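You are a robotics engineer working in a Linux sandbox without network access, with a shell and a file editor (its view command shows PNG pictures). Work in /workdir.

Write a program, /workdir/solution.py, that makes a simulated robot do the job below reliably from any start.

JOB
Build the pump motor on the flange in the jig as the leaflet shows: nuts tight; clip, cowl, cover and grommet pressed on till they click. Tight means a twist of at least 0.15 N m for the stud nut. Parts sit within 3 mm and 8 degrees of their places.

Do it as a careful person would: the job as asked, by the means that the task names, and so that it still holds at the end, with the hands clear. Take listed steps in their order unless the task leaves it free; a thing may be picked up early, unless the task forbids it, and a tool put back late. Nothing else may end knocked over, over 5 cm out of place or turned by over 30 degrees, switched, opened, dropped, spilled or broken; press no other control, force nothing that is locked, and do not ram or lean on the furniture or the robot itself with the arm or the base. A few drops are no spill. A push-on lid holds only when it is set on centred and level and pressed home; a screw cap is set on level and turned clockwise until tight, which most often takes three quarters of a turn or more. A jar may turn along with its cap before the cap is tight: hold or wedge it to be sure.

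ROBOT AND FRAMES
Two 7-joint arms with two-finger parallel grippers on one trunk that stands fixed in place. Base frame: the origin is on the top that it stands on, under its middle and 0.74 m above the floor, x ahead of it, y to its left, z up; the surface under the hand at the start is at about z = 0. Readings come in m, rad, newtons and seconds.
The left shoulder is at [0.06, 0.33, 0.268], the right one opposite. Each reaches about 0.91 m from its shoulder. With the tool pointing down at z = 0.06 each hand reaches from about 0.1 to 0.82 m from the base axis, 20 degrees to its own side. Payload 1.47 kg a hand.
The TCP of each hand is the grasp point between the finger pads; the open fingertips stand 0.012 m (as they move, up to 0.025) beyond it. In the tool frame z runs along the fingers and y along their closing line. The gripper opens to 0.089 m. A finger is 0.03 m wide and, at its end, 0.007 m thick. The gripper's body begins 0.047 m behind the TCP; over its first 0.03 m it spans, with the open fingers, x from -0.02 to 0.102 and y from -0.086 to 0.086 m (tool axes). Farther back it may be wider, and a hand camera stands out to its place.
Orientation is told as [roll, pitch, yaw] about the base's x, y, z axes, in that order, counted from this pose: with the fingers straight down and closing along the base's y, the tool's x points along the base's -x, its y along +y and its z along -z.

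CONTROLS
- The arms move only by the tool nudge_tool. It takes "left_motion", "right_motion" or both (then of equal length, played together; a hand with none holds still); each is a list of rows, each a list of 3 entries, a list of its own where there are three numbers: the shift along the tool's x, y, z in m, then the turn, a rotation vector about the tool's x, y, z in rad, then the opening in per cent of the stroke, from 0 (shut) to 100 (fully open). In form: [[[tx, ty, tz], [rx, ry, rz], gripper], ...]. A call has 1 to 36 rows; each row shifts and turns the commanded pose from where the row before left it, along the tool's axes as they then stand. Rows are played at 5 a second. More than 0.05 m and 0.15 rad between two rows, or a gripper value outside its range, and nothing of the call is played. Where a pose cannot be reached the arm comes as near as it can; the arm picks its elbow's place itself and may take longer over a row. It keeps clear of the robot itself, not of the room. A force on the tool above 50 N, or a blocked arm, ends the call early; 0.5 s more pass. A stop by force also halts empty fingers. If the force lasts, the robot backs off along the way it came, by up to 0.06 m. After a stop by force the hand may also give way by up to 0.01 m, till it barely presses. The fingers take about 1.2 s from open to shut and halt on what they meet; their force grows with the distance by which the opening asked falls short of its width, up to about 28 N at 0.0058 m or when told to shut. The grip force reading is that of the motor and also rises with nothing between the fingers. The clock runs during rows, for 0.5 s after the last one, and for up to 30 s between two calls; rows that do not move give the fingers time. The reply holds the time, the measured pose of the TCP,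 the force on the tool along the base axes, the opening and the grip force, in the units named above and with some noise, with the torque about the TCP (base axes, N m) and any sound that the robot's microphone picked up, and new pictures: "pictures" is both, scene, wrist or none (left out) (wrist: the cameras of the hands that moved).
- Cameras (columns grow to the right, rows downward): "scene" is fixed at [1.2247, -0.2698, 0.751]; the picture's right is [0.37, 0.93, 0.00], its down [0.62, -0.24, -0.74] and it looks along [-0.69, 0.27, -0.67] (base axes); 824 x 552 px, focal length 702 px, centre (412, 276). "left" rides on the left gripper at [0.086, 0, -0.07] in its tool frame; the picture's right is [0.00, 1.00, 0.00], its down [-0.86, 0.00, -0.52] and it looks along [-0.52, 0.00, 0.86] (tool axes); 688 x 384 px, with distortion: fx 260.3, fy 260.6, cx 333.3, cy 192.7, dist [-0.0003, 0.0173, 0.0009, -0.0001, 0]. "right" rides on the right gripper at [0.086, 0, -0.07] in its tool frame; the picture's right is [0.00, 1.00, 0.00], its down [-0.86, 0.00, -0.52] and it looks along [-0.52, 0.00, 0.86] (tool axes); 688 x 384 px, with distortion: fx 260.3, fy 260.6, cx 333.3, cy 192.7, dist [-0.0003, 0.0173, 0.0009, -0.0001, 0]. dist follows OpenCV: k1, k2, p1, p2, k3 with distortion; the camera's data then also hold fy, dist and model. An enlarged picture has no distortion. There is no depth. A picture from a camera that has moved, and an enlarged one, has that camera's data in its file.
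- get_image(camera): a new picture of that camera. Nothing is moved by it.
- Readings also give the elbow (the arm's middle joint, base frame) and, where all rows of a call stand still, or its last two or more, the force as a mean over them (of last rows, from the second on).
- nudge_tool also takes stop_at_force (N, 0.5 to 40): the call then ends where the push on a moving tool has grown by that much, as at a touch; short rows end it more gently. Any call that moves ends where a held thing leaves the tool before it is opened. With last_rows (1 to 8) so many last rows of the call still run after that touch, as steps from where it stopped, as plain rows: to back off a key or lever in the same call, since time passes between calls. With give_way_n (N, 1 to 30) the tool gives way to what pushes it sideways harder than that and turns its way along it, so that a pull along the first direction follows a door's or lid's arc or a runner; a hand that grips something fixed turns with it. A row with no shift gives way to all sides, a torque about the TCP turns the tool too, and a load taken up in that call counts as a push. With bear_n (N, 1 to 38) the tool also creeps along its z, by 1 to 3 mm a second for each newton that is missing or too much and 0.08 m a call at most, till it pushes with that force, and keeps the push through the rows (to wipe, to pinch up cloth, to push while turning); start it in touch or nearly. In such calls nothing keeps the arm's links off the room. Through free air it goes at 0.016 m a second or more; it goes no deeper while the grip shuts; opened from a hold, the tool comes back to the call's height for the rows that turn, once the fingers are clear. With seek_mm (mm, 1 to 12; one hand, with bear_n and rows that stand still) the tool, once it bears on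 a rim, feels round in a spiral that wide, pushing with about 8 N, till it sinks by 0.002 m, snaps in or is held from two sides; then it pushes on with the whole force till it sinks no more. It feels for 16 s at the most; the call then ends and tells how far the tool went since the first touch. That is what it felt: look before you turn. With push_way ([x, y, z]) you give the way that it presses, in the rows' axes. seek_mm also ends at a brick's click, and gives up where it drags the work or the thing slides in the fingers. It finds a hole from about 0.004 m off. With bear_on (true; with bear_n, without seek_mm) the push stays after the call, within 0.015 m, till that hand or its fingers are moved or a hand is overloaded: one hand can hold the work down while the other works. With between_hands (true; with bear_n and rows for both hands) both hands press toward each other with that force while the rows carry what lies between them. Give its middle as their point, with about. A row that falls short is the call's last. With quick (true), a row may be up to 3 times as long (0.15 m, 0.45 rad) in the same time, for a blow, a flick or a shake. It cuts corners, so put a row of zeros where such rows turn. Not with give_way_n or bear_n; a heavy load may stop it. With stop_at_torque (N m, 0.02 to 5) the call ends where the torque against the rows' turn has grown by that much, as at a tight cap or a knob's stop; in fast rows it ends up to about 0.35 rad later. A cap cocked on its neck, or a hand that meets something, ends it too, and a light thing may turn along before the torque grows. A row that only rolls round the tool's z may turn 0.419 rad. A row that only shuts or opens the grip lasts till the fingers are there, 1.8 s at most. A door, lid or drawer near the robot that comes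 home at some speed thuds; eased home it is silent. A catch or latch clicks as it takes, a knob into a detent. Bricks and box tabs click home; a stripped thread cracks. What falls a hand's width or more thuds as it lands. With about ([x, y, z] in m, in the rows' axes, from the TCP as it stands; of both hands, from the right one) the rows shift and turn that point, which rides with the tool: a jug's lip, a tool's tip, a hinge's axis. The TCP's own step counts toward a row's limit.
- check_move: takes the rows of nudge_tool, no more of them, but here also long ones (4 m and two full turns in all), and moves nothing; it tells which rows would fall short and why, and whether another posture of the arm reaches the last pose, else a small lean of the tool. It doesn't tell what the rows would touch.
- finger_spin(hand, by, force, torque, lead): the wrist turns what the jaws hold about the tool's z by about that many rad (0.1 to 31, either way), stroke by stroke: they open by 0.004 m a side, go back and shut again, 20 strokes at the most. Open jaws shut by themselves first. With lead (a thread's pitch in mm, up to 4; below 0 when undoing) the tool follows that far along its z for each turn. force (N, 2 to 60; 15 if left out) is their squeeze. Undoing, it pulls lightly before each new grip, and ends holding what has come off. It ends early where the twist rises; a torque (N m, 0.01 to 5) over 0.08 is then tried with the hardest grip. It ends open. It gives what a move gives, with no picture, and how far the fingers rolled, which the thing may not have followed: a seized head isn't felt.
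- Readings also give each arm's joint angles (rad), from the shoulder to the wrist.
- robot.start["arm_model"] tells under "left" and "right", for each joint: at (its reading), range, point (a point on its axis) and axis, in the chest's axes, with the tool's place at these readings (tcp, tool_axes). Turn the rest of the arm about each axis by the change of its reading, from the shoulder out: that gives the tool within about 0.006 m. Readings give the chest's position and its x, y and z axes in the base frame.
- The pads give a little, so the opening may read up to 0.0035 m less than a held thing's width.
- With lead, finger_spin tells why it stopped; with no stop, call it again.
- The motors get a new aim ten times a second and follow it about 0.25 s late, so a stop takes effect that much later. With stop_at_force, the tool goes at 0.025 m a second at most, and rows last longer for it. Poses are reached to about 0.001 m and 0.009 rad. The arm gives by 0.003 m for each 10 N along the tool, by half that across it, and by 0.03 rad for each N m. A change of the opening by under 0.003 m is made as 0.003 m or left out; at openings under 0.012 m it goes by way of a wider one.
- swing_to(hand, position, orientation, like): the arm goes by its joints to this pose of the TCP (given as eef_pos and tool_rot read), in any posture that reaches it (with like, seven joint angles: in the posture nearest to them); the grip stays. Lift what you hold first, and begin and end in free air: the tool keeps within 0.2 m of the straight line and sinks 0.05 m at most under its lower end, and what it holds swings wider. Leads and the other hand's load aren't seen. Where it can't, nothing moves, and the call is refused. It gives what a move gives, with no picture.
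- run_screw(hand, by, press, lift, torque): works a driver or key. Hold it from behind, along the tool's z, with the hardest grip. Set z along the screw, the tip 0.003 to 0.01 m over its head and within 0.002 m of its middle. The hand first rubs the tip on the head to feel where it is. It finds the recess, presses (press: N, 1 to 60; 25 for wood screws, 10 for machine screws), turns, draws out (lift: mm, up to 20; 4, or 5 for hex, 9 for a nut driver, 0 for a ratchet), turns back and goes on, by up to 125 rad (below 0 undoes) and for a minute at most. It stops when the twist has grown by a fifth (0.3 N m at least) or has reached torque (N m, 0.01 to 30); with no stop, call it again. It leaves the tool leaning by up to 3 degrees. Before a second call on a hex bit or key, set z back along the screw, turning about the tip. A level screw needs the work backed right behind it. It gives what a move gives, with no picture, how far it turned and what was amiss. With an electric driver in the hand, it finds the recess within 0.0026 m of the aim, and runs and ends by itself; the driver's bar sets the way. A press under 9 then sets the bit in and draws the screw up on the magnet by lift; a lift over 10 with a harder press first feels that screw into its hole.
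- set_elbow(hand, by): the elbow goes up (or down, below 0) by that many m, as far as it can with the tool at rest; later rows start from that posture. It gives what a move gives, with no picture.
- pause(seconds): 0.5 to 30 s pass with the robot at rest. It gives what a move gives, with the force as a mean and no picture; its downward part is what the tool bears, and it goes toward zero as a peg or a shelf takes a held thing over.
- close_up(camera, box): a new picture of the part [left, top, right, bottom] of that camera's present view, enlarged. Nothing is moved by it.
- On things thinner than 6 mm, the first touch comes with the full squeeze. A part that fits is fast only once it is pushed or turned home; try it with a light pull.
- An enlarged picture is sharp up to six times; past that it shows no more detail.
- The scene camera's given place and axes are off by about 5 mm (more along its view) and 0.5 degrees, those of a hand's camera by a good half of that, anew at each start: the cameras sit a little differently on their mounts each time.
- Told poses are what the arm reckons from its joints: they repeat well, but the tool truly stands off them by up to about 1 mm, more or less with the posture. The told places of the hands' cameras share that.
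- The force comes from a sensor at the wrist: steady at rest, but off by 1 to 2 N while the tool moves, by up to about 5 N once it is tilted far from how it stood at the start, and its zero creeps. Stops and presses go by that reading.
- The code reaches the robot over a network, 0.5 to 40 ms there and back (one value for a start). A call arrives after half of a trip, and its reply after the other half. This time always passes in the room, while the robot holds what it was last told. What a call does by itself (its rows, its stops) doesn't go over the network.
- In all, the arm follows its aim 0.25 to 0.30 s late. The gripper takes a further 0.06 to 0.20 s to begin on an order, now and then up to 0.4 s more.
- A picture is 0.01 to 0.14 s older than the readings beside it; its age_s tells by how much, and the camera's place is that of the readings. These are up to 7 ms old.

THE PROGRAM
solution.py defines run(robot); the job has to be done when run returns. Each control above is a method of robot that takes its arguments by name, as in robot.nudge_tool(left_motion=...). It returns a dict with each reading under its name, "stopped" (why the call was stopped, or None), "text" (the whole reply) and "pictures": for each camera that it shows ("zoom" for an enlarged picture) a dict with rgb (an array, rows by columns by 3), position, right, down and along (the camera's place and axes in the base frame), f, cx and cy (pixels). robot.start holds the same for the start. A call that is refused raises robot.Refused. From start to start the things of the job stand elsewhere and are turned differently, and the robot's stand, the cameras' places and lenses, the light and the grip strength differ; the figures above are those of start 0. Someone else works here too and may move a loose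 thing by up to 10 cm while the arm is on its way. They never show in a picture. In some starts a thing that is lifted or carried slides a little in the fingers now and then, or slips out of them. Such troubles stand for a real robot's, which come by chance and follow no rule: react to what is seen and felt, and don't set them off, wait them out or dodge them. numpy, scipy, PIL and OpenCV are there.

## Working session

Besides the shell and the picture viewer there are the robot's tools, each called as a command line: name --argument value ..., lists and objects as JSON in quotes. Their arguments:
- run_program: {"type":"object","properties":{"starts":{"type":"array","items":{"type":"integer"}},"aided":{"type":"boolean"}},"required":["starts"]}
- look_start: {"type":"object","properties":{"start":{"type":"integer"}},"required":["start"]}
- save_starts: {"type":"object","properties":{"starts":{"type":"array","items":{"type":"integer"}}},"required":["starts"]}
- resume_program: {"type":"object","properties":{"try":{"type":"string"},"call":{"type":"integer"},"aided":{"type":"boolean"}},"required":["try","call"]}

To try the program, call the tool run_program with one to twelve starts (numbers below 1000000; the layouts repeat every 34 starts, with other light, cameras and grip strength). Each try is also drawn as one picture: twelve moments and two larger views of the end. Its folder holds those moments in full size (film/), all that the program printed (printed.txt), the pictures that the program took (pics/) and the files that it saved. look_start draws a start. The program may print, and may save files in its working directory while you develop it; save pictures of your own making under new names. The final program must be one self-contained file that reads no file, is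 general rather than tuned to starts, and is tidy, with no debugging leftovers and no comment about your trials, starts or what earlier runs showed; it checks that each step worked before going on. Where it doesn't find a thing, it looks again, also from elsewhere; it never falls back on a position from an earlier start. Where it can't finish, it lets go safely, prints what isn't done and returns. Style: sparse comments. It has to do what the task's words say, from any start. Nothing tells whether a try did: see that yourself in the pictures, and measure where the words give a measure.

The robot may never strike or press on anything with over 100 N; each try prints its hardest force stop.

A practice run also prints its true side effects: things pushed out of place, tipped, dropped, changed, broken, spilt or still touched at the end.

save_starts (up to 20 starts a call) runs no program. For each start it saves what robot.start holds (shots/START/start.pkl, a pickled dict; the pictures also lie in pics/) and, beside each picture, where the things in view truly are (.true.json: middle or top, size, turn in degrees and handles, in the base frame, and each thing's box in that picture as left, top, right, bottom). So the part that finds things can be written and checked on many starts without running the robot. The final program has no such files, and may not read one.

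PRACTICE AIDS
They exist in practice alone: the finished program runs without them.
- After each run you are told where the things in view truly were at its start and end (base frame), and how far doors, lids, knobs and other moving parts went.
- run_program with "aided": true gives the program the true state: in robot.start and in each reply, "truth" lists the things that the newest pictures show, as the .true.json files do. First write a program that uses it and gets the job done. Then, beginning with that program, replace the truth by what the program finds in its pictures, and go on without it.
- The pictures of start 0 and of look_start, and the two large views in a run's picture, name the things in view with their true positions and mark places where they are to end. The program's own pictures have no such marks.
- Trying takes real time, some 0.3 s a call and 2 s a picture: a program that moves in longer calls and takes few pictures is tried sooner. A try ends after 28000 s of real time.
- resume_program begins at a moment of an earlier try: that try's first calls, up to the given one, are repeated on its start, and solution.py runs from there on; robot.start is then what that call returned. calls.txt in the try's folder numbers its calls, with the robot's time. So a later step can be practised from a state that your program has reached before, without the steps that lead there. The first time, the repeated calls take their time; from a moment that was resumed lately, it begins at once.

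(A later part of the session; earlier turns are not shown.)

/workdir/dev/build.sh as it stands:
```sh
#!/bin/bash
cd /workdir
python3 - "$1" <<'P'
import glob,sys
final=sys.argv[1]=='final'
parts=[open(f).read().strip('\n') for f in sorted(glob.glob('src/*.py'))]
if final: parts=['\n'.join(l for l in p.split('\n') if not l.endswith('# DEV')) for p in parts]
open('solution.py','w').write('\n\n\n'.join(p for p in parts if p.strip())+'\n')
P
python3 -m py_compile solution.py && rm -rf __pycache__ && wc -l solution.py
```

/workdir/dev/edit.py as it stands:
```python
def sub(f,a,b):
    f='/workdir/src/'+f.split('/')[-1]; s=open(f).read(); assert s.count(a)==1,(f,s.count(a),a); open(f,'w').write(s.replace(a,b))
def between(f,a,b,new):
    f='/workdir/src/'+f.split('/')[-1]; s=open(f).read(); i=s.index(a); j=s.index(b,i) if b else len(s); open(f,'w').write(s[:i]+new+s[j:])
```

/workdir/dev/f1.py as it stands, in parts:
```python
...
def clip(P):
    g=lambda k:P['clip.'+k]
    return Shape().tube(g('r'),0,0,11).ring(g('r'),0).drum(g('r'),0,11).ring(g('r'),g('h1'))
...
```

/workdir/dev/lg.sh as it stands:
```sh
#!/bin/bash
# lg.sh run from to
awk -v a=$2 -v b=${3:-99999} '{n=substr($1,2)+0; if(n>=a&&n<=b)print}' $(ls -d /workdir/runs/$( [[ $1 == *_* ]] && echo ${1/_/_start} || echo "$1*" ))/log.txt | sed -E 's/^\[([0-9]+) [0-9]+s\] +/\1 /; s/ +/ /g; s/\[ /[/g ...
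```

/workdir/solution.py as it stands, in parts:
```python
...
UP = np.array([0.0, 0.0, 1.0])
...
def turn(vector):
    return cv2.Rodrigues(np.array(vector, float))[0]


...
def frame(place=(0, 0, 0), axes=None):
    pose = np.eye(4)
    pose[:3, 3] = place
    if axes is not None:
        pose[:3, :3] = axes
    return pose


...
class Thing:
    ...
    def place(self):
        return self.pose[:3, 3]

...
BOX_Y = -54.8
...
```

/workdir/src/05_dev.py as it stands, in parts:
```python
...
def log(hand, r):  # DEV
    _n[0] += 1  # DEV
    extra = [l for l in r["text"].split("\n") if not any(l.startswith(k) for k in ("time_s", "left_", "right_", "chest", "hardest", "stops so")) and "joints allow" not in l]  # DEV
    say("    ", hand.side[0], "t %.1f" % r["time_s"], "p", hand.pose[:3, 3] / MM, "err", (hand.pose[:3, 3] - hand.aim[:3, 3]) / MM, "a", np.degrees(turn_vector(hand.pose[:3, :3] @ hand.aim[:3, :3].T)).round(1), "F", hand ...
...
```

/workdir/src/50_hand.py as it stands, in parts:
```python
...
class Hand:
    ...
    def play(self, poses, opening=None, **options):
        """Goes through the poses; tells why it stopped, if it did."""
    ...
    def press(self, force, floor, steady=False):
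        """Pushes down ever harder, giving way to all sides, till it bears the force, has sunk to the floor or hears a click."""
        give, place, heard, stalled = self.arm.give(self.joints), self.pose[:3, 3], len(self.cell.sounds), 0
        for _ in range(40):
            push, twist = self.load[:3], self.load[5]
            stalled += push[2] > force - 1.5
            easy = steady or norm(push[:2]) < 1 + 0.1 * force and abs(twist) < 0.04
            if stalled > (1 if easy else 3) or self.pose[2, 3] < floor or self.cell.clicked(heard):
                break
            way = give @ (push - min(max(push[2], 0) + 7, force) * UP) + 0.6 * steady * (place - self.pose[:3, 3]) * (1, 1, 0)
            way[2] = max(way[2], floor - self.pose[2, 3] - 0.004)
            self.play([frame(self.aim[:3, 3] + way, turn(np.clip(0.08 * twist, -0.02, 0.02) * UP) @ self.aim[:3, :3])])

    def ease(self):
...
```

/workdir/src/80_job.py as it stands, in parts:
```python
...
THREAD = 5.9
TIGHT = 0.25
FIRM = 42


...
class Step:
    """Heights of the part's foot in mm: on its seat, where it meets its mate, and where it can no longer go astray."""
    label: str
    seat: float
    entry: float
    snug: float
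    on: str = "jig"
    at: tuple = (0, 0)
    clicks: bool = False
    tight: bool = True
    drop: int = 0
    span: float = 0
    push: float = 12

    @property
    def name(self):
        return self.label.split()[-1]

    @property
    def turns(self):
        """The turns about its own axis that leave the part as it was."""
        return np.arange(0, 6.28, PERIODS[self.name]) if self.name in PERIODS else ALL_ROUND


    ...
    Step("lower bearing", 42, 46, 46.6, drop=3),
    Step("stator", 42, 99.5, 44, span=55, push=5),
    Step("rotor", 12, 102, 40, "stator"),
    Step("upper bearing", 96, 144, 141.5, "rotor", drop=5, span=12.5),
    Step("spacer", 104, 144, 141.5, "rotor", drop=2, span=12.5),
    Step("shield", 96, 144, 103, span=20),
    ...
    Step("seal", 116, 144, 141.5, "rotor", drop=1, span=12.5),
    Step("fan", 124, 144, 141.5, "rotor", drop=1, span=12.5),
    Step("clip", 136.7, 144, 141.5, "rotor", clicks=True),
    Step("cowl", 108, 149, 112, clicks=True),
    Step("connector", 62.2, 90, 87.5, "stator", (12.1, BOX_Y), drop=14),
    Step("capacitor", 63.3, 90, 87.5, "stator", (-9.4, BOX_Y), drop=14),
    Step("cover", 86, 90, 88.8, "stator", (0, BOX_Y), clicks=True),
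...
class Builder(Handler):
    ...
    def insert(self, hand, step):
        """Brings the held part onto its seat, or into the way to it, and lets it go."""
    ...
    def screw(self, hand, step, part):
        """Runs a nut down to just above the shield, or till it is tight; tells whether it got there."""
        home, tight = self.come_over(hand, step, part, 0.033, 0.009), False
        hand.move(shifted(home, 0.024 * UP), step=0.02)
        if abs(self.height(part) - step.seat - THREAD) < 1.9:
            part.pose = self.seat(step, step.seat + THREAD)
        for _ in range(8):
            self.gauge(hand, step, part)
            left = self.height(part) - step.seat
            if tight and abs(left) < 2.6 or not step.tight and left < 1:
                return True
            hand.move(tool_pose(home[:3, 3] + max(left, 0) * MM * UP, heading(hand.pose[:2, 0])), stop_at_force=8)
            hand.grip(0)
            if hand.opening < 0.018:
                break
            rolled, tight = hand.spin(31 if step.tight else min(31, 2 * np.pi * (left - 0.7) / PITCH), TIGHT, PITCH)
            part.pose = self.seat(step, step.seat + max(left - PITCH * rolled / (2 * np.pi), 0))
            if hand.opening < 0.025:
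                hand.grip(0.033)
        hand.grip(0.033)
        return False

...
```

```bash
cd /workdir && grep "rolled\|gauge\|STATE" runs/045_start74/log.txt | tr -s ' ' | sed 's/err \[[^]]*\] a \[[^]]*\]//; s/q \[[^]]*\]//' | cut -c1-260 | sed -n 7,34p
```

```text
[322 600s] STATE 6 call 322 t 360.9
[354 653s] gauge 0.81 [ 45.87 -0.11 113.52] was 111.79
[357 806s] r t 455.3 p [546.5 49.8 144.6]  F [ 0.3 -0.6 -0.1] w 32.3/0N T [0.08 0.05 0. ]  fingers rolled: 17.628 strokes: 7
[358 807s] gauge 0.62 [ 46.34 -0.12 110.48] was 108.99
[358 807s] STATE 7 call 358 t 455.3
[389 853s] gauge 0.82 [-46.2 -0.04 113.39] was 113.9
[392 990s] r t 547.3 p [454.2 49.4 146.1]  F [-0.1 -0.3 0.1] w 32.8/0N T [ 0.03 -0.01 -0.01]  fingers rolled: 16.406 strokes: 6
[393 991s] gauge 0.79 [-46.15 0.02 110.57] was 111.28
[396 1132s] r t 608.5 p [454.2 49.7 144.7]  F [-0.2 -0.3 0. ] w 32.8/0N T [ 0.02 -0.02 0. ]  fingers rolled: 15.708 strokes: 6
[397 1133s] gauge 0.71 [-45.93 0.01 107.89] was 108.77
[400 1275s] r t 658.7 p [454.1 49.3 141.7]  F [-0.1 -0.4 0.2] w 33.2/0N T [ 0.05 -0.02 -0.01]  fingers rolled: 8.133 strokes: 5 stopped: it turns too hard, or the strokes slip, at about 0.21 N m
[401 1276s] gauge 0.92 [-46.62 0.04 107.1 ] was 108.0
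[404 1316s] r t 675.3 p [453.9 49.9 141.7]  F [ 0. -0.4 -0.1] w 32.3/0N T [ 0.03 0.02 -0.01]  fingers rolled: 0.471 strokes: 2 stopped: the twist at the wrist rose to the torque asked for
[405 1317s] gauge 0.84 [-46.4 0.06 106.75] was 108.0
[405 1317s] STATE 8 call 405 t 675.3
[411 1321s] gauge 0.8 [ 45.65 -0.04 111.25] was 108.99
[414 1429s] r t 732.4 p [545.8 49.6 144.6]  F [ 0.1 -0.5 -0.4] w 33.2/0N T [ 0.06 0.02 -0.02]  fingers rolled: 5.114 strokes: 7 stopped: it turns too hard, or the strokes slip, at about 0.21 N m
[415 1430s] gauge 0.8 [ 45.7 -0.3 110.04] was 110.45
[418 1518s] r t 765.0 p [546.3 49.6 142.8]  F [ 0.2 -0.6 -0.3] w 32.3/0N T [ 0.08 0.04 -0.01]  fingers rolled: 5.079 strokes: 4 stopped: the twist at the wrist rose to the torque asked for
[419 1519s] gauge 0.87 [ 45.41 -0.2 109.08] was 109.64
[419 1519s] STATE 9 call 419 t 765.0
[455 1571s] gauge 0.92 [ -0.16 45.8 114.12] was 113.9
[458 1721s] r t 867.4 p [499.6 95.6 144.7]  F [ 0.2 -0.7 -0.3] w 32.3/0N T [ 0.1 0.05 -0.01]  fingers rolled: 17.628 strokes: 7
[459 1722s] gauge 0.68 [ 0.26 46.07 111.4 ] was 111.1
[462 1883s] r t 929.1 p [499.9 95.5 142. ]  F [ 0.3 -0.6 -0.5] w 32.3/0N T [0.08 0.07 0. ]  fingers rolled: 15.708 strokes: 6
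[463 1884s] gauge 0.67 [ 0.25 46.03 108.65] was 108.61
[466 1965s] r t 956.1 p [499.5 95.6 141.9]  F [ 0.1 -0.7 -0.3] w 32.3/0N T [0.09 0.03 0.01]  fingers rolled: 2.583 strokes: 3 stopped: the twist at the wrist rose to the torque asked for
[467 1965s] gauge 0.91 [ -0.54 46.08 108.42] was 108.2
```

```bash
cd /workdir && grep "stopped" runs/045_start77/log.txt | grep -v "changed by as much\|twist at the wrist\|turns too hard" | tr -s ' ' | cut -c1-420; W=175 dev/lg.sh 045_77 136 151;  W=175 dev/lg.sh 045_77 296 325
```

```text
[148 258s] r t 148.0 p [498. 48.6 124.6] err [ 2.19 2.55 12.32] a [-0. -0.2 -0.2] F [-0.1 -0.8 4.5] w 52.0/0N T [0. 0.11 0. ] q [ 0.04 -1.35] stopped in row 1 (right hand): the held thing left the tool; the commanded pose is now the measured one
[152 268s] r t 151.3 p [497.2 48.4 150.1] err [ -0.2 0. -22.24] a [ 0.2 -0.2 0. ] F [-0.5 -0.5 0.3] w 54.4/0N T [ 0.06 -0.08 0. ] q [ 0.05 -1.35] stopped in row 3 (right hand): the held thing left the tool; the commanded pose is now the measured one
[311 603s] l t 332.8 p [497.7 51.9 142.7] err [ 6. -3.53 23.69] a [-0.9 -1.3 0. ] F [-1.5 0.9 3.5] w 16.8/1N T [ 0.02 0. -0.03] q [ 0.04 -1.78] stopped in row 1 (left hand): the held thing left the tool; the commanded pose is now the measured one
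[316 640s] l t 339.3 p [496.2 52.6 143. ] err [ 5.99 -3.53 23.32] a [-0.5 -0.9 0. ] F [-1.7 0.8 5.6] w 16.3/1N T [ 0.01 0.08 -0.02] q [ 0.05 -1.79] stopped in row 1 (left hand): the held thing left the tool; the commanded pose is now the measured one
[320 667s] l t 343.9 p [495.7 52.2 142.9] err [ 4.1 -2.65 20.73] a [-0.3 -0.4 -0.3] F [-1.4 0.7 4.7] w 16.3/0N T [-0.03 0.01 -0.01] q [ 0.06 -1.79] stopped in row 1 (left hand): the held thing left the tool; the commanded pose is now the measured one
[703 2737s] l t 1231.1 p [487. -2.4 126.2] err [ 7.31 -6.49 33.6 ] a [-1.2 -1.6 -0.1] F [-0.1 1.4 0.6] w 0.0/22N T [-0.1 0.17 -0.05] q [ 0.02 -1.43] stopped in row 1 (left hand): the force on the tool passed its limit at 52 N (the readings are from after the stop); the commanded pose is now the measured one
[708 2757s] l t 1235.0 p [487.6 -2.6 126.3] err [ 7.44 -5.46 27.9 ] a [-1.1 -1.4 0.2] F [-1. 1.6 2.3] w 0.0/22N T [-0.06 0.15 -0.05] q [ 0.03 -1.43] stopped in row 1 (left hand): the force on the tool passed its limit at 50 N (the readings are from after the stop); the commanded pose is now the measured one
136 r t 123.6 p [499.6 -1.7 138.5] err [0.01 0.33 -0.29] a [0. -0.2 0.2] F [0.3 -0.1 -6.5] w 45.6/28N T [-0.21 0.04 -0.01]
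137 r t 130.8 p [499.2 -1.8 79.1] err [-0.39 0.23 0.81] a [0.1 -0.1 0.3] F [0.4 -0.4 -4.5] w 45.6/28N T [-0.25 0.09 -0.01] TOUCH31
137 lowered 0 [-0.6 0.27 42.87] release 42
138 r t 132.5 p [499.4 -1.5 79.1] err [0.2 0.3 0.] a [0. 0. 0.] F [0.2 -0.2 0.3] w 49.2/0N T [0.02 0.02 -0.01]
139 r t 134.8 p [499.3 -1.4 132.3] err [0.1 0.4 -0.65] a [0. 0. 0.] F [0.2 -0.3 -0.2] w 49.2/0N T [0.04 0.02 -0.01]
140 r t 136.0 p [499.9 -1.3 173.4] err [0.7 0.5 -0.07] a [0. -0.1 -0.] F [0.1 -0.2 0.1] w 49.2/0N T [0.02 0.02 -0.02]
141 r t 137.1 p [499.8 -2. 172.9] err [0.6 -0.2 -0.57] a [0. -0.1 -0.] F [0. -0.2 -0.1] w 55.2/0N T [0.03 0. -0.01]
142 r t 138.5 p [499.6 50.9 225.2] err [-0.16 0.64 -0.41] a [0.1 -0.1 0.1] F [0.2 -0.3 0.] w 55.2/0N T [0.03 0.01 -0.01]
143 r t 140.0 p [499.6 49.9 130.7] err [-0.16 -0.36 0.35] a [0.1 -0.1 0.] F [0.6 -0.3 0.1] w 55.2/0N T [0.03 0.07 0.]
144 r t 141.7 p [499.6 49.8 124.3] err [-0.16 -0.46 9.32] a [0.1 -0.1 0.] F [0.4 -0.1 0.6] w 55.2/0N T [0.01 0.03 -0.01] TOUCH6
145 r t 142.4 p [499.4 49.6 124.2] err [1.17 0.71 4.22] a [0.1 -0.1 0.] F [-0.1 -0.2 5.8] w 55.6/1N T [-0.01 0.13 0.01]
146 r t 143.7 p [498.3 48.8 121.6] err [1.56 0.68 5.84] a [0.2 -0.2 -0.] F [0.2 -1.2 7.3] w 62.8/2N T [-0.01 0.08 -0.03]
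147 r t 145.4 p [497.4 48.3 124.7] err [1.96 1.72 13.99] a [0. -0. -0.] F [-1.9 -3.4 18.9] w 51.2/5N T [-0.11 0.26 -0.07]
148 r t 148.0 p [498. 48.6 124.6] err [2.19 2.55 12.32] a [-0. -0.2 -0.2] F [-0.1 -0.8 4.5] w 52.0/0N T [0. 0.11 0.] stopped in row 1 (right hand): the held thing left the too
149 r t 148.8 p [498. 48.5 124.4] err [1.35 1.03 4.84] a [0.1 -0.2 0.] F [-1.6 -2.2 10.6] w 52.4/3N T [-0.07 0.19 0.]
150 r t 149.5 p [497.4 48.4 124.1] err [2.26 2.21 8.47] a [0.5 -0.6 0.] F [-0.4 -1.4 14.2] w 53.2/4N T [0.02 0.07 0.02]
150 pressed stator 43.32 -> 43.12 of 42 force 14.1 []
151 r t 150.4 p [498.3 48.6 124.4] err [0.9 0.2 0.3] a [0.2 -0.2 0.] F [0.8 -0.9 4.] w 51.6/0N T [0.02 0.09 0.01]
151 STATE 2 call 151 t 150.4
296 l t 316.9 p [498.8 50.9 138.4] err [1.72 -1.05 2.57] a [-0.3 -0.3 -0.3] F [2.3 -3.5 0.3] w 54.0/27N T [-0.06 -0.12 0.03]
297 l t 317.7 p [498.6 50.9 134.9] err [1.88 -0.23 2.63] a [-0.2 -0.5 -0.5] F [3.2 -2. 0.9] w 54.0/27N T [-0.07 -0.18 -0.02]
298 l t 318.4 p [498.6 50.8 131.4] err [1.65 -0.47 2.7] a [-0.2 -0.3 -0.4] F [2.1 -1.8 2.2] w 54.0/27N T [-0.06 -0.03 -0.01]
299 l t 319.2 p [498.8 50.8 131.6] err [0.2 0. 0.2] a [-0. -0.1 -0.4] F [0.8 -0.7 -1.2] w 54.0/28N T [-0.06 -0.03 -0.01]
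299 lowered 0 [-1.05 0.67 96.8] release 96
300 l t 320.3 p [498.8 50.8 131.9] err [0.2 0. 0.5] a [-0. -0.1 -0.4] F [-0.3 0. 0.3] w 58.0/0N T [0. -0.04 -0.01]
301 l t 321.3 p [498.8 51.1 145.9] err [0.2 0.3 0.31] a [-0. -0.1 -0.4] F [-0.3 0.3 0.3] w 58.0/0N T [-0.04 -0.05 -0.02]
302 l t 322.4 p [498.5 50.7 184.3] err [-0.1 -0.1 1.08] a [-0. -0.1 -0.4] F [-0.4 0. 0.] w 58.0/0N T [0. -0.06 -0.01]
303 l t 324.0 p [499. 51.2 184.2] err [0.4 0.4 0.98] a [-0. -0.1 -0.4] F [-0.1 0.1 0.2] w 19.9/0N T [0. -0.02 -0.01]
304 l t 324.9 p [499.6 50.2 211.] err [-0.29 -0.01 0.07] a [0.1 0.1 0.] F [-0.1 0.1 0.1] w 19.9/0N T [-0.01 -0.02 -0.01]
305 l t 326.3 p [499.6 49.9 148.2] err [-0.29 -0.31 0.02] a [0.1 0.1 0.] F [-0.2 0.2 0.] w 19.9/0N T [-0.04 -0.04 0.]
306 l t 328.0 p [500.3 50. 142.6] err [0.41 -0.21 9.71] a [0.1 0.1 0.] F [-0.6 0.4 1.] w 19.9/0N T [-0.07 -0.1 0.] TOUCH6
307 l t 328.8 p [500.1 50.1 142.4] err [1.27 -0.8 4.4] a [-0.2 -0.4 -0.] F [0.8 -0.9 7.3] w 20.4/1N T [-0.02 -0.04 -0.01]
308 l t 329.5 p [500.1 50.1 142.4] err [2.12 -1.06 8.58] a [-0.2 -0.4 0.] F [-1.6 0.8 13.9] w 20.4/0N T [0.03 0.09 0.]
309 l t 330.3 p [499.8 50.3 142.3] err [3.6 -1.82 12.99] a [-0.4 -0.7 0.] F [-0.8 1.1 18.8] w 20.8/2N T [0.03 0.07 -0.03]
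310 l t 331.6 p [499. 50.9 141.8] err [3.99 -2.32 16.91] a [-0.3 -0.6 0.2] F [-5.3 3.6 27.3] w 21.6/3N T [0.17 0.27 -0.02]
311 l t 332.8 p [497.7 51.9 142.7] err [6. -3.53 23.69] a [-0.9 -1.3 0.] F [-1.5 0.9 3.5] w 16.8/1N T [0.02 0. -0.03] stopped in row 1 (left hand): the held thing left the too
312 l t 334.1 p [498.3 51.4 142.6] err [1.67 -1. 4.74] a [-0.1 -0.1 0.1] F [-1.4 0.7 10.1] w 19.9/1N T [0.04 0.11 -0.02]
313 l t 334.9 p [497.6 52.2 142.2] err [2.38 -0.89 9.14] a [-0.1 -0.3 0.2] F [-2.9 2.7 17.2] w 20.8/1N T [0.12 0.25 0.]
314 l t 336.1 p [497.7 52.1 142.2] err [3.94 -2.17 14.46] a [-0.3 -0.5 -0.2] F [-4.4 3.4 25.9] w 21.1/3N T [0.29 0.33 -0.01]
315 l t 337.6 p [496.3 53.3 140.8] err [4.69 -2.44 18.75] a [-0.4 -1. -0.1] F [-7.5 4.7 34.6] w 27.1/10N T [0.04 0.39 -0.06]
316 l t 339.3 p [496.2 52.6 143.] err [5.99 -3.53 23.32] a [-0.5 -0.9 0.] F [-1.7 0.8 5.6] w 16.3/1N T [0.01 0.08 -0.02] stopped in row 1 (left hand): the held thing left the 
317 l t 340.5 p [496.9 52.2 142.5] err [0.98 -0.4 4.37] a [-0.2 -0.1 0.] F [-1.9 0.5 10.7] w 20.8/1N T [0.04 0.19 0.01]
318 l t 341.3 p [497.4 51.7 142.6] err [2.3 -0.94 9.33] a [-0.2 -0.1 -0.] F [-4.2 2. 18.7] w 21.1/2N T [0.1 0.32 -0.01]
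319 l t 342.8 p [496.7 52.2 140.6] err [3.62 -1.38 12.82] a [-0.5 -0.4 -0.1] F [-4.2 3.1 24.5] w 29.3/7N T [-0.01 0.26 0.07]
320 l t 343.9 p [495.7 52.2 142.9] err [4.1 -2.65 20.73] a [-0.3 -0.4 -0.3] F [-1.4 0.7 4.7] w 16.3/0N T [-0.03 0.01 -0.01] stopped in row 1 (left hand): the held thing left t
321 l t 344.7 p [496.9 51.5 143.] err [1.05 -0.91 4.9] a [-0.6 -0.4 -0.1] F [-2.7 0. 11.2] w 19.6/1N T [-0.02 0.22 0.]
322 l t 345.4 p [497.1 51.2 143.] err [2.5 -1.3 9.86] a [-0.6 -0.5 -0.1] F [-3.8 2.4 18.9] w 19.9/2N T [0.12 0.3 -0.04]
323 l t 346.2 p [495.7 52.7 142.2] err [2.71 -1.32 14.51] a [-0.7 -0.5 0.1] F [-7.4 4.6 26.6] w 21.1/3N T [0.15 0.45 -0.07]
324 l t 347.5 p [495.6 52.8 142.5] err [4.81 -2.68 21.21] a [-0.4 -0.4 0.] F [-6.4 3.7 35.6] w 16.8/6N T [0.24 0.62 -0.03]
324 pressed shield 97.71 -> 97.61 of 96 force 35.6 []
325 l t 349.2 p [495.9 52.6 142.8] err [0.3 -0.2 0.3] a [-0.3 -0.6 -0.1] F [-0.1 -1. 3.4] w 19.9/0N T [0. 0.04 0.01]
325 STATE 6 call 325 t 349.2
```

```bash
cd /workdir && W=150 dev/lg.sh 045_77 695 715; grep "calibrated\| jig " runs/045_start77/log.txt | tr -s ' ' | cut -c1-130 | head -8; for r in 70 73; do grep -B7 "pressed stator" runs/045_start$r/log.txt | head -8 | tr -s ' ' | cut -c1-165; done
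```

```text
695 l t 1224.9 p [491.2 -4.9 126.4] err [0.25 0.02 9.62] a [-0.2 0.1 0.1] F [0.2 0.7 -0.3] w 0.0/22N T [-0.1 0.1 -0.05] TOUCH12
696 l t 1225.7 p [490.8 -4.7 126.2] err [1.29 -0.84 4.42] a [-0.1 -0.2 0.] F [1.5 0.6 4.2] w 0.0/22N T [-0.08 0.04 -0.05]
697 l t 1226.4 p [490.7 -4.7 126.1] err [2. -1.88 8.73] a [-0.3 -0.4 0.] F [-0.9 2.2 11.8] w 0.0/22N T [-0.08 0.15 -0.05]
698 l t 1227.2 p [490.8 -4.9 125.9] err [3.84 -3.71 12.85] a [-0.6 -0.9 0.] F [1.1 0.9 16.5] w 0.0/22N T [-0.11 0.13 -0.05]
699 l t 1227.9 p [490.7 -4.8 125.8] err [4.71 -4.89 16.87] a [-0.7 -1. 0.] F [-2.8 2.4 28.5] w 0.0/22N T [-0.08 0.13 -0.04]
700 l t 1228.7 p [489.9 -4.2 125.7] err [6.58 -5.82 20.79] a [-1.1 -1.5 -0.] F [0.6 1. 27.6] w 0.0/22N T [-0.05 0.06 -0.06]
701 l t 1229.4 p [488.9 -3.4 125.8] err [7.06 -6.32 25.71] a [-1.1 -1.5 0.] F [-1.7 2.3 33.7] w 0.0/22N T [-0.09 0.14 -0.05]
702 l t 1230.2 p [487.7 -2.5 125.9] err [6.78 -5.93 27.88] a [-1.1 -1.5 -0.1] F [-1.9 2.3 28.7] w 0.0/22N T [0.03 0.3 -0.05]
703 l t 1231.1 p [487. -2.4 126.2] err [7.31 -6.49 33.6] a [-1.2 -1.6 -0.1] F [-0.1 1.4 0.6] w 0.0/22N T [-0.1 0.17 -0.05] stopped in row 1 (left hand
704 l t 1231.9 p [487.6 -3.1 126.] err [0.64 -1.05 4.82] a [-0.2 -0.2 0.] F [-3. 2.3 8.5] w 0.0/22N T [-0.04 0.16 -0.06]
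705 l t 1232.6 p [487.5 -3.1 125.8] err [2.29 -1.94 10.31] a [-0.4 -0.4 0.1] F [-3.5 3.8 16.1] w 0.0/22N T [0.01 0.15 -0.06]
706 l t 1233.4 p [487.9 -3.3 125.9] err [4.43 -3.83 16.41] a [-0.8 -0.9 0.1] F [-2.9 2.9 19.5] w 0.0/22N T [0.02 0.24 -0.05]
707 l t 1234.1 p [488.7 -3. 125.9] err [7.02 -4.9 22.17] a [-1. -1.3 0.1] F [-1.2 2.1 26.] w 0.0/22N T [-0.03 0.24 -0.08]
708 l t 1235.0 p [487.6 -2.6 126.3] err [7.44 -5.46 27.9] a [-1.1 -1.4 0.2] F [-1. 1.6 2.3] w 0.0/22N T [-0.06 0.15 -0.05] stopped in row 1 (left hand
709 l t 1235.8 p [488.1 -3. 126.] err [1.33 -0.86 4.91] a [-0.1 -0.2 0.] F [-2. 3.1 9.] w 0.0/22N T [-0.06 0.15 -0.07]
710 l t 1236.5 p [488.3 -3.3 126.] err [2.96 -2.59 10.54] a [-0.3 -0.6 0.2] F [-2.8 3.6 15.7] w 0.0/22N T [0.05 0.18 -0.06]
711 l t 1237.3 p [488.1 -2.9 126.] err [4.65 -3.97 16.38] a [-0.6 -1.1 0.2] F [-1.9 2.5 22.1] w 0.0/22N T [-0.05 0.16 -0.05]
712 l t 1238.0 p [488.5 -2.7 125.9] err [6.52 -4.81 21.79] a [-0.7 -1.2 0.2] F [-5.5 5.4 33.4] w 0.0/22N T [0.14 0.24 -0.06]
713 l t 1238.8 p [488.4 -2.4 125.7] err [8.65 -5.9 25.02] a [-1.1 -1.5 0.3] F [-1.8 3.1 33.8] w 0.0/22N T [0.02 0.26 -0.05]
714 l t 1239.5 p [488.4 -2.4 125.7] err [9.19 -6.24 27.15] a [-1.2 -1.6 0.3] F [-3.6 4.3 39.] w 0.0/22N T [0.02 0.28 -0.09]
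715 l t 1240.2 p [488.4 -2.4 125.7] err [9.5 -6.26 26.34] a [-1.1 -1.7 0.3] F [-1.9 3.9 38.] w 0.0/22N T [-0.02 0.27 0.13]
715 pressed capacitor 64.92 -> 64.22 of 63.3 force 38.7 []
[18 27s] calibrated right 4 0.84 [500.12 50.16 -0. ] -0.1 [ 2.36 0.22 -3.78] [-6.06 -0.79 1.49]
[31 44s] calibrated left 4 0.81 [500.25 49.52 -0. ] -0.16 [ 1.4 -2.95 -3.63] [-5.56 2.45 -3.79]
[89 132s] jig 0.78 [ 0.04 0.14 -0.1 ] -0.08
[134 212s] jig 0.84 [-0.52 0.61 -0.68] 0.11
[170 296s] jig 0.68 [-0.24 0.61 0.47] 0.07
[205 368s] jig 0.6 [ 0.18 -0.14 -0.03] -0.0
[257 462s] jig 0.61 [0.12 0.17 0.3 ] 0.01
[290 533s] jig 0.59 [ 0.07 -0.68 -0.03] -0.08
[135 208s] r t 126.0 p [ 346.5 -150.1 172.5] err [-0.7 -0.1 -0.37] a [ 0. -0.1 0. ] F [-0.5 -0.6 -0.2] w 55.1/0N T [ 0.09 -0.07 -0.01] q [0.06 0.52]
[136 209s] r t 127.3 p [ 399.5 -150.7 226.6] err [-0.08 -0.61 -0.18] a [ 0.2 0. -0.2] F [-0.3 -0.7 -0.3] w 55.1/0N T [ 0.1 -0.04 -0.01] q [-0.01 1.01]
[137 210s] r t 128.9 p [ 399.8 -150.2 130.7] err [ 0.22 -0.11 -0.09] a [ 0.2 0. -0.1] F [-0.4 -0.8 -0.1] w 55.1/0N T [ 0.12 -0.05 0. ] q [-0. 1.]
[138 213s] r t 130.6 p [ 399.7 -150. 124.1] err [0.12 0.09 8.53] a [ 0.2 0. -0.1] F [-0.3 -0.7 0.4] w 55.4/0N T [ 0.06 -0.03 0. ] q [-0. 1.] stopped in row 6 (right 
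[139 216s] r t 132.0 p [ 398.2 -150.7 120.3] err [-0.16 -0.01 -0.04] a [-0.3 -0. 0.3] F [-0.4 -1.3 -1.1] w 64.4/0N T [ 0.18 -0.04 0. ] q [0. 1.01]
[140 220s] r t 133.3 p [ 398.8 -150. 120.2] err [1.13 1.3 4.25] a [-0. -0.4 0.5] F [-2.9 0.6 8.8] w 59.7/16N T [0.15 0. 0.01] q [0. 1.]
[141 222s] r t 134.1 p [ 398.9 -149.9 120.1] err [1.65 0.84 4.28] a [-0.2 -0.5 0.4] F [-2.2 -2. 9.5] w 59.7/17N T [0.08 0. 0.06] q [0. 1.01]
[141 222s] pressed stator 42.53 -> 38.53 of 42 force 9.6 []
[186 514s] r t 273.4 p [499.8 0.8 172.3] err [ 0.66 -0.07 -1.4 ] a [-0.3 0. 0.1] F [0.4 0.4 0. ] w 55.2/0N T [-0.06 0.07 0. ] q [-0.03 2.2 ]
[187 515s] r t 274.8 p [499. -50.2 228.2] err [-0.29 0.2 0.59] a [-0.3 0. -0.1] F [ 0.2 0.4 -0.3] w 55.2/0N T [-0.06 0.04 0. ] q [-0.02 2.66]
[188 517s] r t 276.3 p [499.9 -49.8 130.7] err [ 0.61 0.6 -0.18] a [ 0.1 -0.1 -0.1] F [0.5 0.2 0.1] w 55.2/0N T [-0.02 0.07 0. ] q [-0.02 2.65]
[189 519s] r t 278.1 p [499.9 -50.1 123.7] err [0.61 0.3 7.72] a [ 0.1 -0.1 -0.1] F [0.1 0.4 1. ] w 55.2/0N T [-0.06 0.08 0. ] q [-0.02 2.65] stopped in row 6 (right
[190 521s] r t 278.8 p [499.6 -50. 123.4] err [1.29 0.82 4.23] a [ 0.1 -0.5 -0. ] F [1.2 0.4 5.7] w 56.0/1N T [-0.17 -0.05 -0.01] q [-0.02 2.66]
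[191 525s] r t 280.1 p [499.3 -49.4 122.3] err [1.14 1.85 5.07] a [ 0.2 -0.6 0.3] F [1. 1.8 6.3] w 57.2/2N T [-0.04 0.1 0.11] q [-0.02 2.66]
[192 528s] r t 281.4 p [499.7 -49.6 119.8] err [1.65 1.54 4. ] a [ 0.2 -0.3 0.2] F [2.6 1.1 5.6] w 63.3/3N T [-0.19 -0.16 0.08] q [-0.02 2.64]
[192 528s] pressed stator 41.72 -> 37.82 of 42 force 5.5 []
```

```bash
cd /workdir && python3 - <<'P'
import glob,re,collections,numpy as np
d=collections.defaultdict(list)
for f in sorted(glob.glob('runs/0[2-4]*/log.txt')):
    for m in re.finditer(r'pressed (\w+) (\S+) -> (\S+) of (\S+) force (\S+)',open(f).read()):
        d[m[1],m[4]].append((float(m[2])-float(m[4]),float(m[3])-float(m[4]),float(m[5]),f.split('/')[1]))
for k,v in d.items():
    a=np.array([x[:3] for x in v]); moved=a[:,0]-a[:,1]>1
    print(k,len(v),'final pct',np.percentile(a[:,1],[0,5,50,95,100]).round(1),'moved',moved.sum(),'unmoved hard',((~moved)&(a[:,2]>25)).sum())
    if k[0] in('stator','rotor','spacer','fan','connector','capacitor','shield'): print('    ',[(round(x[0],1),round(x[1],1),round(x[2]),x[3].replace('_start','_')) for x,m in zip(v,moved) if m])
P
```

```text
('bearing', '42') 53 final pct [-0.7 -0.4  0.2  0.7  1.9] moved 47 unmoved hard 0
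('stator', '42') 54 final pct [-4.2 -2.3 -0.2  0.9  1.1] moved 6 unmoved hard 0
     [(0.3, -4.1, 2, '029_12'), (0.1, -1.7, 14, '030_1'), (0.6, -0.7, 9, '031_6'), (0.5, -0.7, 8, '034_10'), (0.5, -3.5, 10, '045_70'), (-0.3, -4.2, 6, '045_73')]
('rotor', '12') 43 final pct [-1.3 -0.8 -0.   0.5  0.6] moved 0 unmoved hard 0
     []
('bearing', '96') 41 final pct [-0.9 -0.7  0.   0.5  0.7] moved 27 unmoved hard 0
('spacer', '104') 40 final pct [-1.1 -0.9  0.   0.4  0.5] moved 0 unmoved hard 0
     []
('shield', '96') 38 final pct [-1.7 -1.   0.2  0.8  1.6] moved 15 unmoved hard 2
     [(5.9, 0.0, 28, '028_3'), (5.5, 0.2, 40, '029_12'), (5.3, -0.5, 28, '029_14'), (7.1, 1.1, 38, '031_5'), (5.3, -0.2, 33, '031_7'), (6.8, -1.7, 39, '031_9'), (6.1, 0.7, 34, '034_1'), (5.5, 0.2, 30, '034_11'), (2.1, 0.4, 27, '034_15'), (5.1, 0.1, 29, '035_18'), (3.6, -0.9, 24, '035_34'), (5.9, 0.4, 30, '035_44'), (1.3, 0.0, 17, '039_52'), (6.1, 0.6, 36, '045_70'), (5.3, -1.7, 32, '045_73')]
('seal', '116') 35 final pct [-1.8 -0.4  0.2  0.9  1.1] moved 32 unmoved hard 1
('fan', '124') 35 final pct [-1.5 -0.6  0.3  0.8  1.4] moved 0 unmoved hard 1
     []
('clip', '136.7') 33 final pct [-1.6 -1.  -0.2  0.5  0.5] moved 31 unmoved hard 0
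('cowl', '108') 34 final pct [-1.7 -1.6 -0.5  0.4  0.8] moved 34 unmoved hard 0
('connector', '63') 1 final pct [-1.5 -1.5 -1.5 -1.5 -1.5] moved 0 unmoved hard 0
     []
('capacitor', '63') 1 final pct [0.8 0.8 0.8 0.8 0.8] moved 0 unmoved hard 0
     []
('cover', '86') 32 final pct [-1.  -0.7  0.   0.4  0.6] moved 25 unmoved hard 0
('grommet', '106') 32 final pct [-1.  -0.8  0.   0.7  0.9] moved 30 unmoved hard 0
('connector', '62.2') 32 final pct [-2.  -1.3 -0.7  0.2 26. ] moved 0 unmoved hard 1
     []
('capacitor', '63.3') 31 final pct [-1.3 -0.9 -0.1  0.7  0.9] moved 0 unmoved hard 1
     []
```

```bash
cd /workdir && python3 - <<'P'
import sys,re; sys.path.insert(0,'dev')
from edit import *
f='src/80_job.py'
sub(f,'''TIGHT = 0.25
FIRM = 42
''','''TIGHT = 0.25
''')
sub(f,'''    """Heights of the part's foot in mm: on its seat, where it meets its mate, and where it can no longer go astray."""''',
'''    """seat, entry, snug: the foot's height (mm) when home, where it meets its mate, and where it can no longer go astray.
    drop: how far (mm) it may fall into place. span: the opening (mm) for pressing on it. push, firm: N while held, and after."""''')
sub(f,'''    push: float = 12

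''','''    push: float = 12
    firm: float = 42

''')
sub(f,'Step("stator", 42, 99.5, 44, span=55, push=5)','Step("stator", 42, 99.5, 44, span=55, push=5, firm=2)')
sub(f,'Step("rotor", 12, 102, 40, "stator")','Step("rotor", 12, 102, 40, "stator", firm=30)')
sub(f,'"rotor", drop=2, span=12.5)','"rotor", drop=2, span=12.5, firm=30)')
sub(f,'Step("fan", 124, 144, 141.5, "rotor", drop=1, span=12.5)','Step("fan", 124, 144, 141.5, "rotor", drop=1, span=12.5, firm=30)')
sub(f,'(12.1, BOX_Y), drop=14)','(12.1, BOX_Y), drop=14, firm=15)')
sub(f,'(-9.4, BOX_Y), drop=14)','(-9.4, BOX_Y), drop=14, firm=15)')
s=open(f).read().replace('FIRM','step.firm'); open(f,'w').write(s)
sub(f,'step.seat - THREAD) < 1.9:','step.seat - THREAD) < 3:')
f='src/50_hand.py'
sub(f,'''            self.play([frame(self.aim[:3, 3] + way, turn(np.clip(0.08 * twist, -0.02, 0.02) * UP) @ self.aim[:3, :3])])
''','''            if self.play([frame(self.aim[:3, 3] + way, turn(np.clip(0.08 * twist, -0.02, 0.02) * UP) @ self.aim[:3, :3])]):
                break
''')
P
dev/build.sh final; grep -n "step.firm" solution.py; sed -n 1,240p solution.py
```

```text
2396 solution.py
2250:                hand.press(step.firm, home[2, 3] - 0.004, steady=True)
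2252:            hand.press(step.firm, home[2, 3] + 0.001, steady=True)
2253:            hand.press(min(hand.load[2] + 8, step.firm), home[2, 3] - 0.004, steady=True)
import re
from contextlib import contextmanager, suppress
from dataclasses import dataclass, replace
from functools import cached_property, lru_cache

import cv2
import numpy as np
from scipy.spatial.transform import Rotation

MM = 0.001
DOWN = np.diag([-1.0, 1.0, -1.0])
UP = np.array([0.0, 0.0, 1.0])
ALL_ROUND = np.arange(24) * np.pi / 12


# ---------------------------------------------------------------- geometry

def turn(vector):
    return cv2.Rodrigues(np.array(vector, float))[0]


def turn_vector(matrix):
    return Rotation.from_matrix(matrix).as_rotvec()


def frame(place=(0, 0, 0), axes=None):
    pose = np.eye(4)
    pose[:3, 3] = place
    if axes is not None:
        pose[:3, :3] = axes
    return pose


def level(x=0.0, y=0.0, z=0.0, yaw=0.0):
    return frame((x, y, z), turn((0, 0, yaw)))


def inverse(pose):
    return frame(-pose[:3, :3].T @ pose[:3, 3], pose[:3, :3].T)


def carry(pose, points):
    return np.asarray(points) @ pose[:3, :3].T + pose[:3, 3]


def shifted(pose, by):
    return frame(pose[:3, 3] + by, pose[:3, :3])


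def stepped(pose, step):
    """The pose shifted along and turned about its own axes."""
    return pose @ frame(step[:3], turn(step[3:]))


def yaw_of(pose):
    return np.arctan2(pose[1, 0] - pose[0, 1], pose[0, 0] + pose[1, 1])


def lean_of(pose):
    return np.arccos(np.clip(pose[2, 2], -1, 1))


def wrap(angle, period=2 * np.pi):
    return (angle + period / 2) % period - period / 2


def norm(vectors):
    return np.linalg.norm(vectors, axis=-1)


def unit(vectors):
    return vectors / np.maximum(norm(vectors), 1e-12)[..., None]


def grid(*axes):
    return np.stack(np.meshgrid(*axes, indexing="ij"), -1).reshape(-1, len(axes))


def first(items):
    return items[0]


class Shape:
    """Tubes and boxes with the edges that show on them; sizes are given in mm."""

    def __init__(self):
        self.tubes, self.boxes, self.drums = [], [], []
        self.points, self.tangents = np.zeros((0, 3)), np.zeros((0, 3))

    def tube(self, outer, inner, low, high, colour=None, at=(0, 0)):
        self.tubes.append((np.array([*at, outer, inner, low, high]) * MM, colour))
        return self

    def box(self, x, y, z, colour=None):
        self.boxes.append((np.sort(np.array([x, y, z]).T, axis=0) * MM, colour))
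        return self

    def edge(self, points, tangents):
        self.points = np.vstack([self.points, points * MM])
        self.tangents = np.vstack([self.tangents, np.broadcast_to(tangents, points.shape)])
        return self

    def ring(self, radius, z, at=(0, 0), count=48):
        a = (np.arange(count) + 0.5) * 2 * np.pi / count
        points = np.c_[at[0] + radius * np.cos(a), at[1] + radius * np.sin(a), np.full(count, z)]
        return self.edge(points, np.c_[-np.sin(a), np.cos(a), 0 * a])

    def line(self, a, b, count=12):
        a, b = np.array(a, float), np.array(b, float)
        return self.edge(a + np.outer(np.linspace(0.08, 0.92, count), b - a), unit(b - a))

    def rectangle(self, x, y, z, count=12):
        corners = [(x[0], y[0], z), (x[1], y[0], z), (x[1], y[1], z), (x[0], y[1], z)]
        for i in range(4):
            self.line(corners[i - 1], corners[i], count)
        return self

    def drum(self, radius, low, high, at=(0, 0), count=8):
        """A cylinder whose two outlines move with the viewpoint."""
        self.drums.append((np.array(at) * MM, radius * MM, np.linspace(low, high, count + 2)[1:-1] * MM))
        return self

    @cached_property
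    def hull(self):
        """Points on the rims and corners of all solids."""
        rims = [np.c_[x + r * np.cos(ALL_ROUND), y + r * np.sin(ALL_ROUND), np.full(24, z)]
                for (x, y, r, _, low, high), _ in self.tubes for z in (low, high)]
        return np.vstack(rims + [grid(*box.T) for box, _ in self.boxes])

    @cached_property
    def extent(self):
        return np.array([self.hull.min(0), self.hull.max(0)])

    @cached_property
    def radius(self):
        """How far the shape stands out from its own z axis."""
        return norm(self.hull[:, :2]).max()

    @cached_property
    def size(self):
        """The radius of a ball round the middle that holds the shape."""
        return norm(self.hull - self.extent.mean(0)).max()

    @property
    def height(self):
        return self.extent[1, 2]

    @cached_property
    def colours(self):
        return [colour for _, colour in self.tubes + self.boxes]

    def edges(self, eye):
        points, tangents = [self.points], [self.tangents]
        for at, radius, heights in self.drums:
            way = eye[:2] - at
            spread = np.arccos(min(1.0, radius / max(norm(way), 1e-9)))
            for a in np.arctan2(way[1], way[0]) + np.array([spread, -spread]):
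                foot = at + radius * np.array([np.cos(a), np.sin(a)])
                points.append(np.c_[np.tile(foot, (len(heights), 1)), heights])
                tangents.append(np.tile(UP, (len(heights), 1)))
        return np.vstack(points), np.vstack(tangents)

    def cast(self, eye, ways, slack=0.0):
        """For rays eye + t * way: t of the first hit on each solid, made smaller by slack."""
        ways = np.where(np.abs(ways) < 1e-12, 1e-12, ways)
        hits = []
        for (x, y, outer, inner, low, high), _ in self.tubes:
            ends = (np.array([[low + slack], [high - slack]]) - eye[2]) / ways[:, 2]
            off = eye[:2] - (x, y)
            square = (ways[:, :2] ** 2).sum(1)
            middle = -(ways[:, :2] @ off) / square
            miss = off @ off - middle ** 2 * square
            half = np.sqrt(np.maximum((outer - slack) ** 2 - miss, 0) / square)
            near, far = np.maximum(ends.min(0), middle - half), np.minimum(ends.max(0), middle + half)
            if inner:
                half = np.sqrt(np.maximum((inner + slack) ** 2 - miss, 0) / square)
                near = np.where(np.abs(near - middle) < half, middle + half, near)
            hits.append(np.where((near < far) & (far > 0), near, np.inf))
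        for corners, _ in self.boxes:
            a, b = (corners[0] + slack - eye) / ways, (corners[1] - slack - eye) / ways
            near, far = np.minimum(a, b).max(1), np.maximum(a, b).min(1)
            hits.append(np.where((near < far) & (far > 0), near, np.inf))
        return np.array(hits).reshape(-1, len(ways))

    def hides(self, pose, eye, points, slack):
        back = inverse(pose)
        eye = carry(back, eye)
        return (self.cast(eye, carry(back, points) - eye, slack) < 1).any(0)

    def distance(self, points):
        """Distance of points, in the shape's own frame, from its solids."""
        best = np.full(points.shape[:-1], np.inf)
        for (x, y, outer, inner, low, high), _ in self.tubes:
            r = np.hypot(points[..., 0] - x, points[..., 1] - y)
            across = np.maximum(r - outer, inner - r) if inner else r - outer
            along = np.maximum(low - points[..., 2], points[..., 2] - high)
            gap = np.hypot(np.maximum(across, 0), np.maximum(along, 0)) + np.minimum(np.maximum(across, along), 0)
            best = np.minimum(best, gap)
        for corners, _ in self.boxes:
            out = np.maximum(corners[0] - points, points - corners[1])
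            best = np.minimum(best, norm(np.maximum(out, 0)) + np.minimum(out.max(-1), 0))
        return best


class Thing:
    def __init__(self, name, pose, shape=None):
        self.name, self.pose, self.shape = name, pose, shape or SHAPES[name]

    @property
    def place(self):
        return self.pose[:3, 3]

    @property
    def middle(self):
        return carry(self.pose, self.shape.extent.mean(0))

    @property
    def top(self):
        return carry(self.pose, self.shape.hull)[:, 2].max()

    @property
    def bottom(self):
        return carry(self.pose, self.shape.hull)[:, 2].min()

    @property
    def size(self):
        return self.shape.size

    @property
    def stands(self):
        """Whether it stands upright on the bench."""
        return lean_of(self.pose) < 0.02 and abs(self.place[2]) < 0.004

    def distance(self, points):
        return self.shape.distance(carry(inverse(self.pose), points))


# ---------------------------------------------------------------- the things, each on its own foot

FLANGE = 42
```

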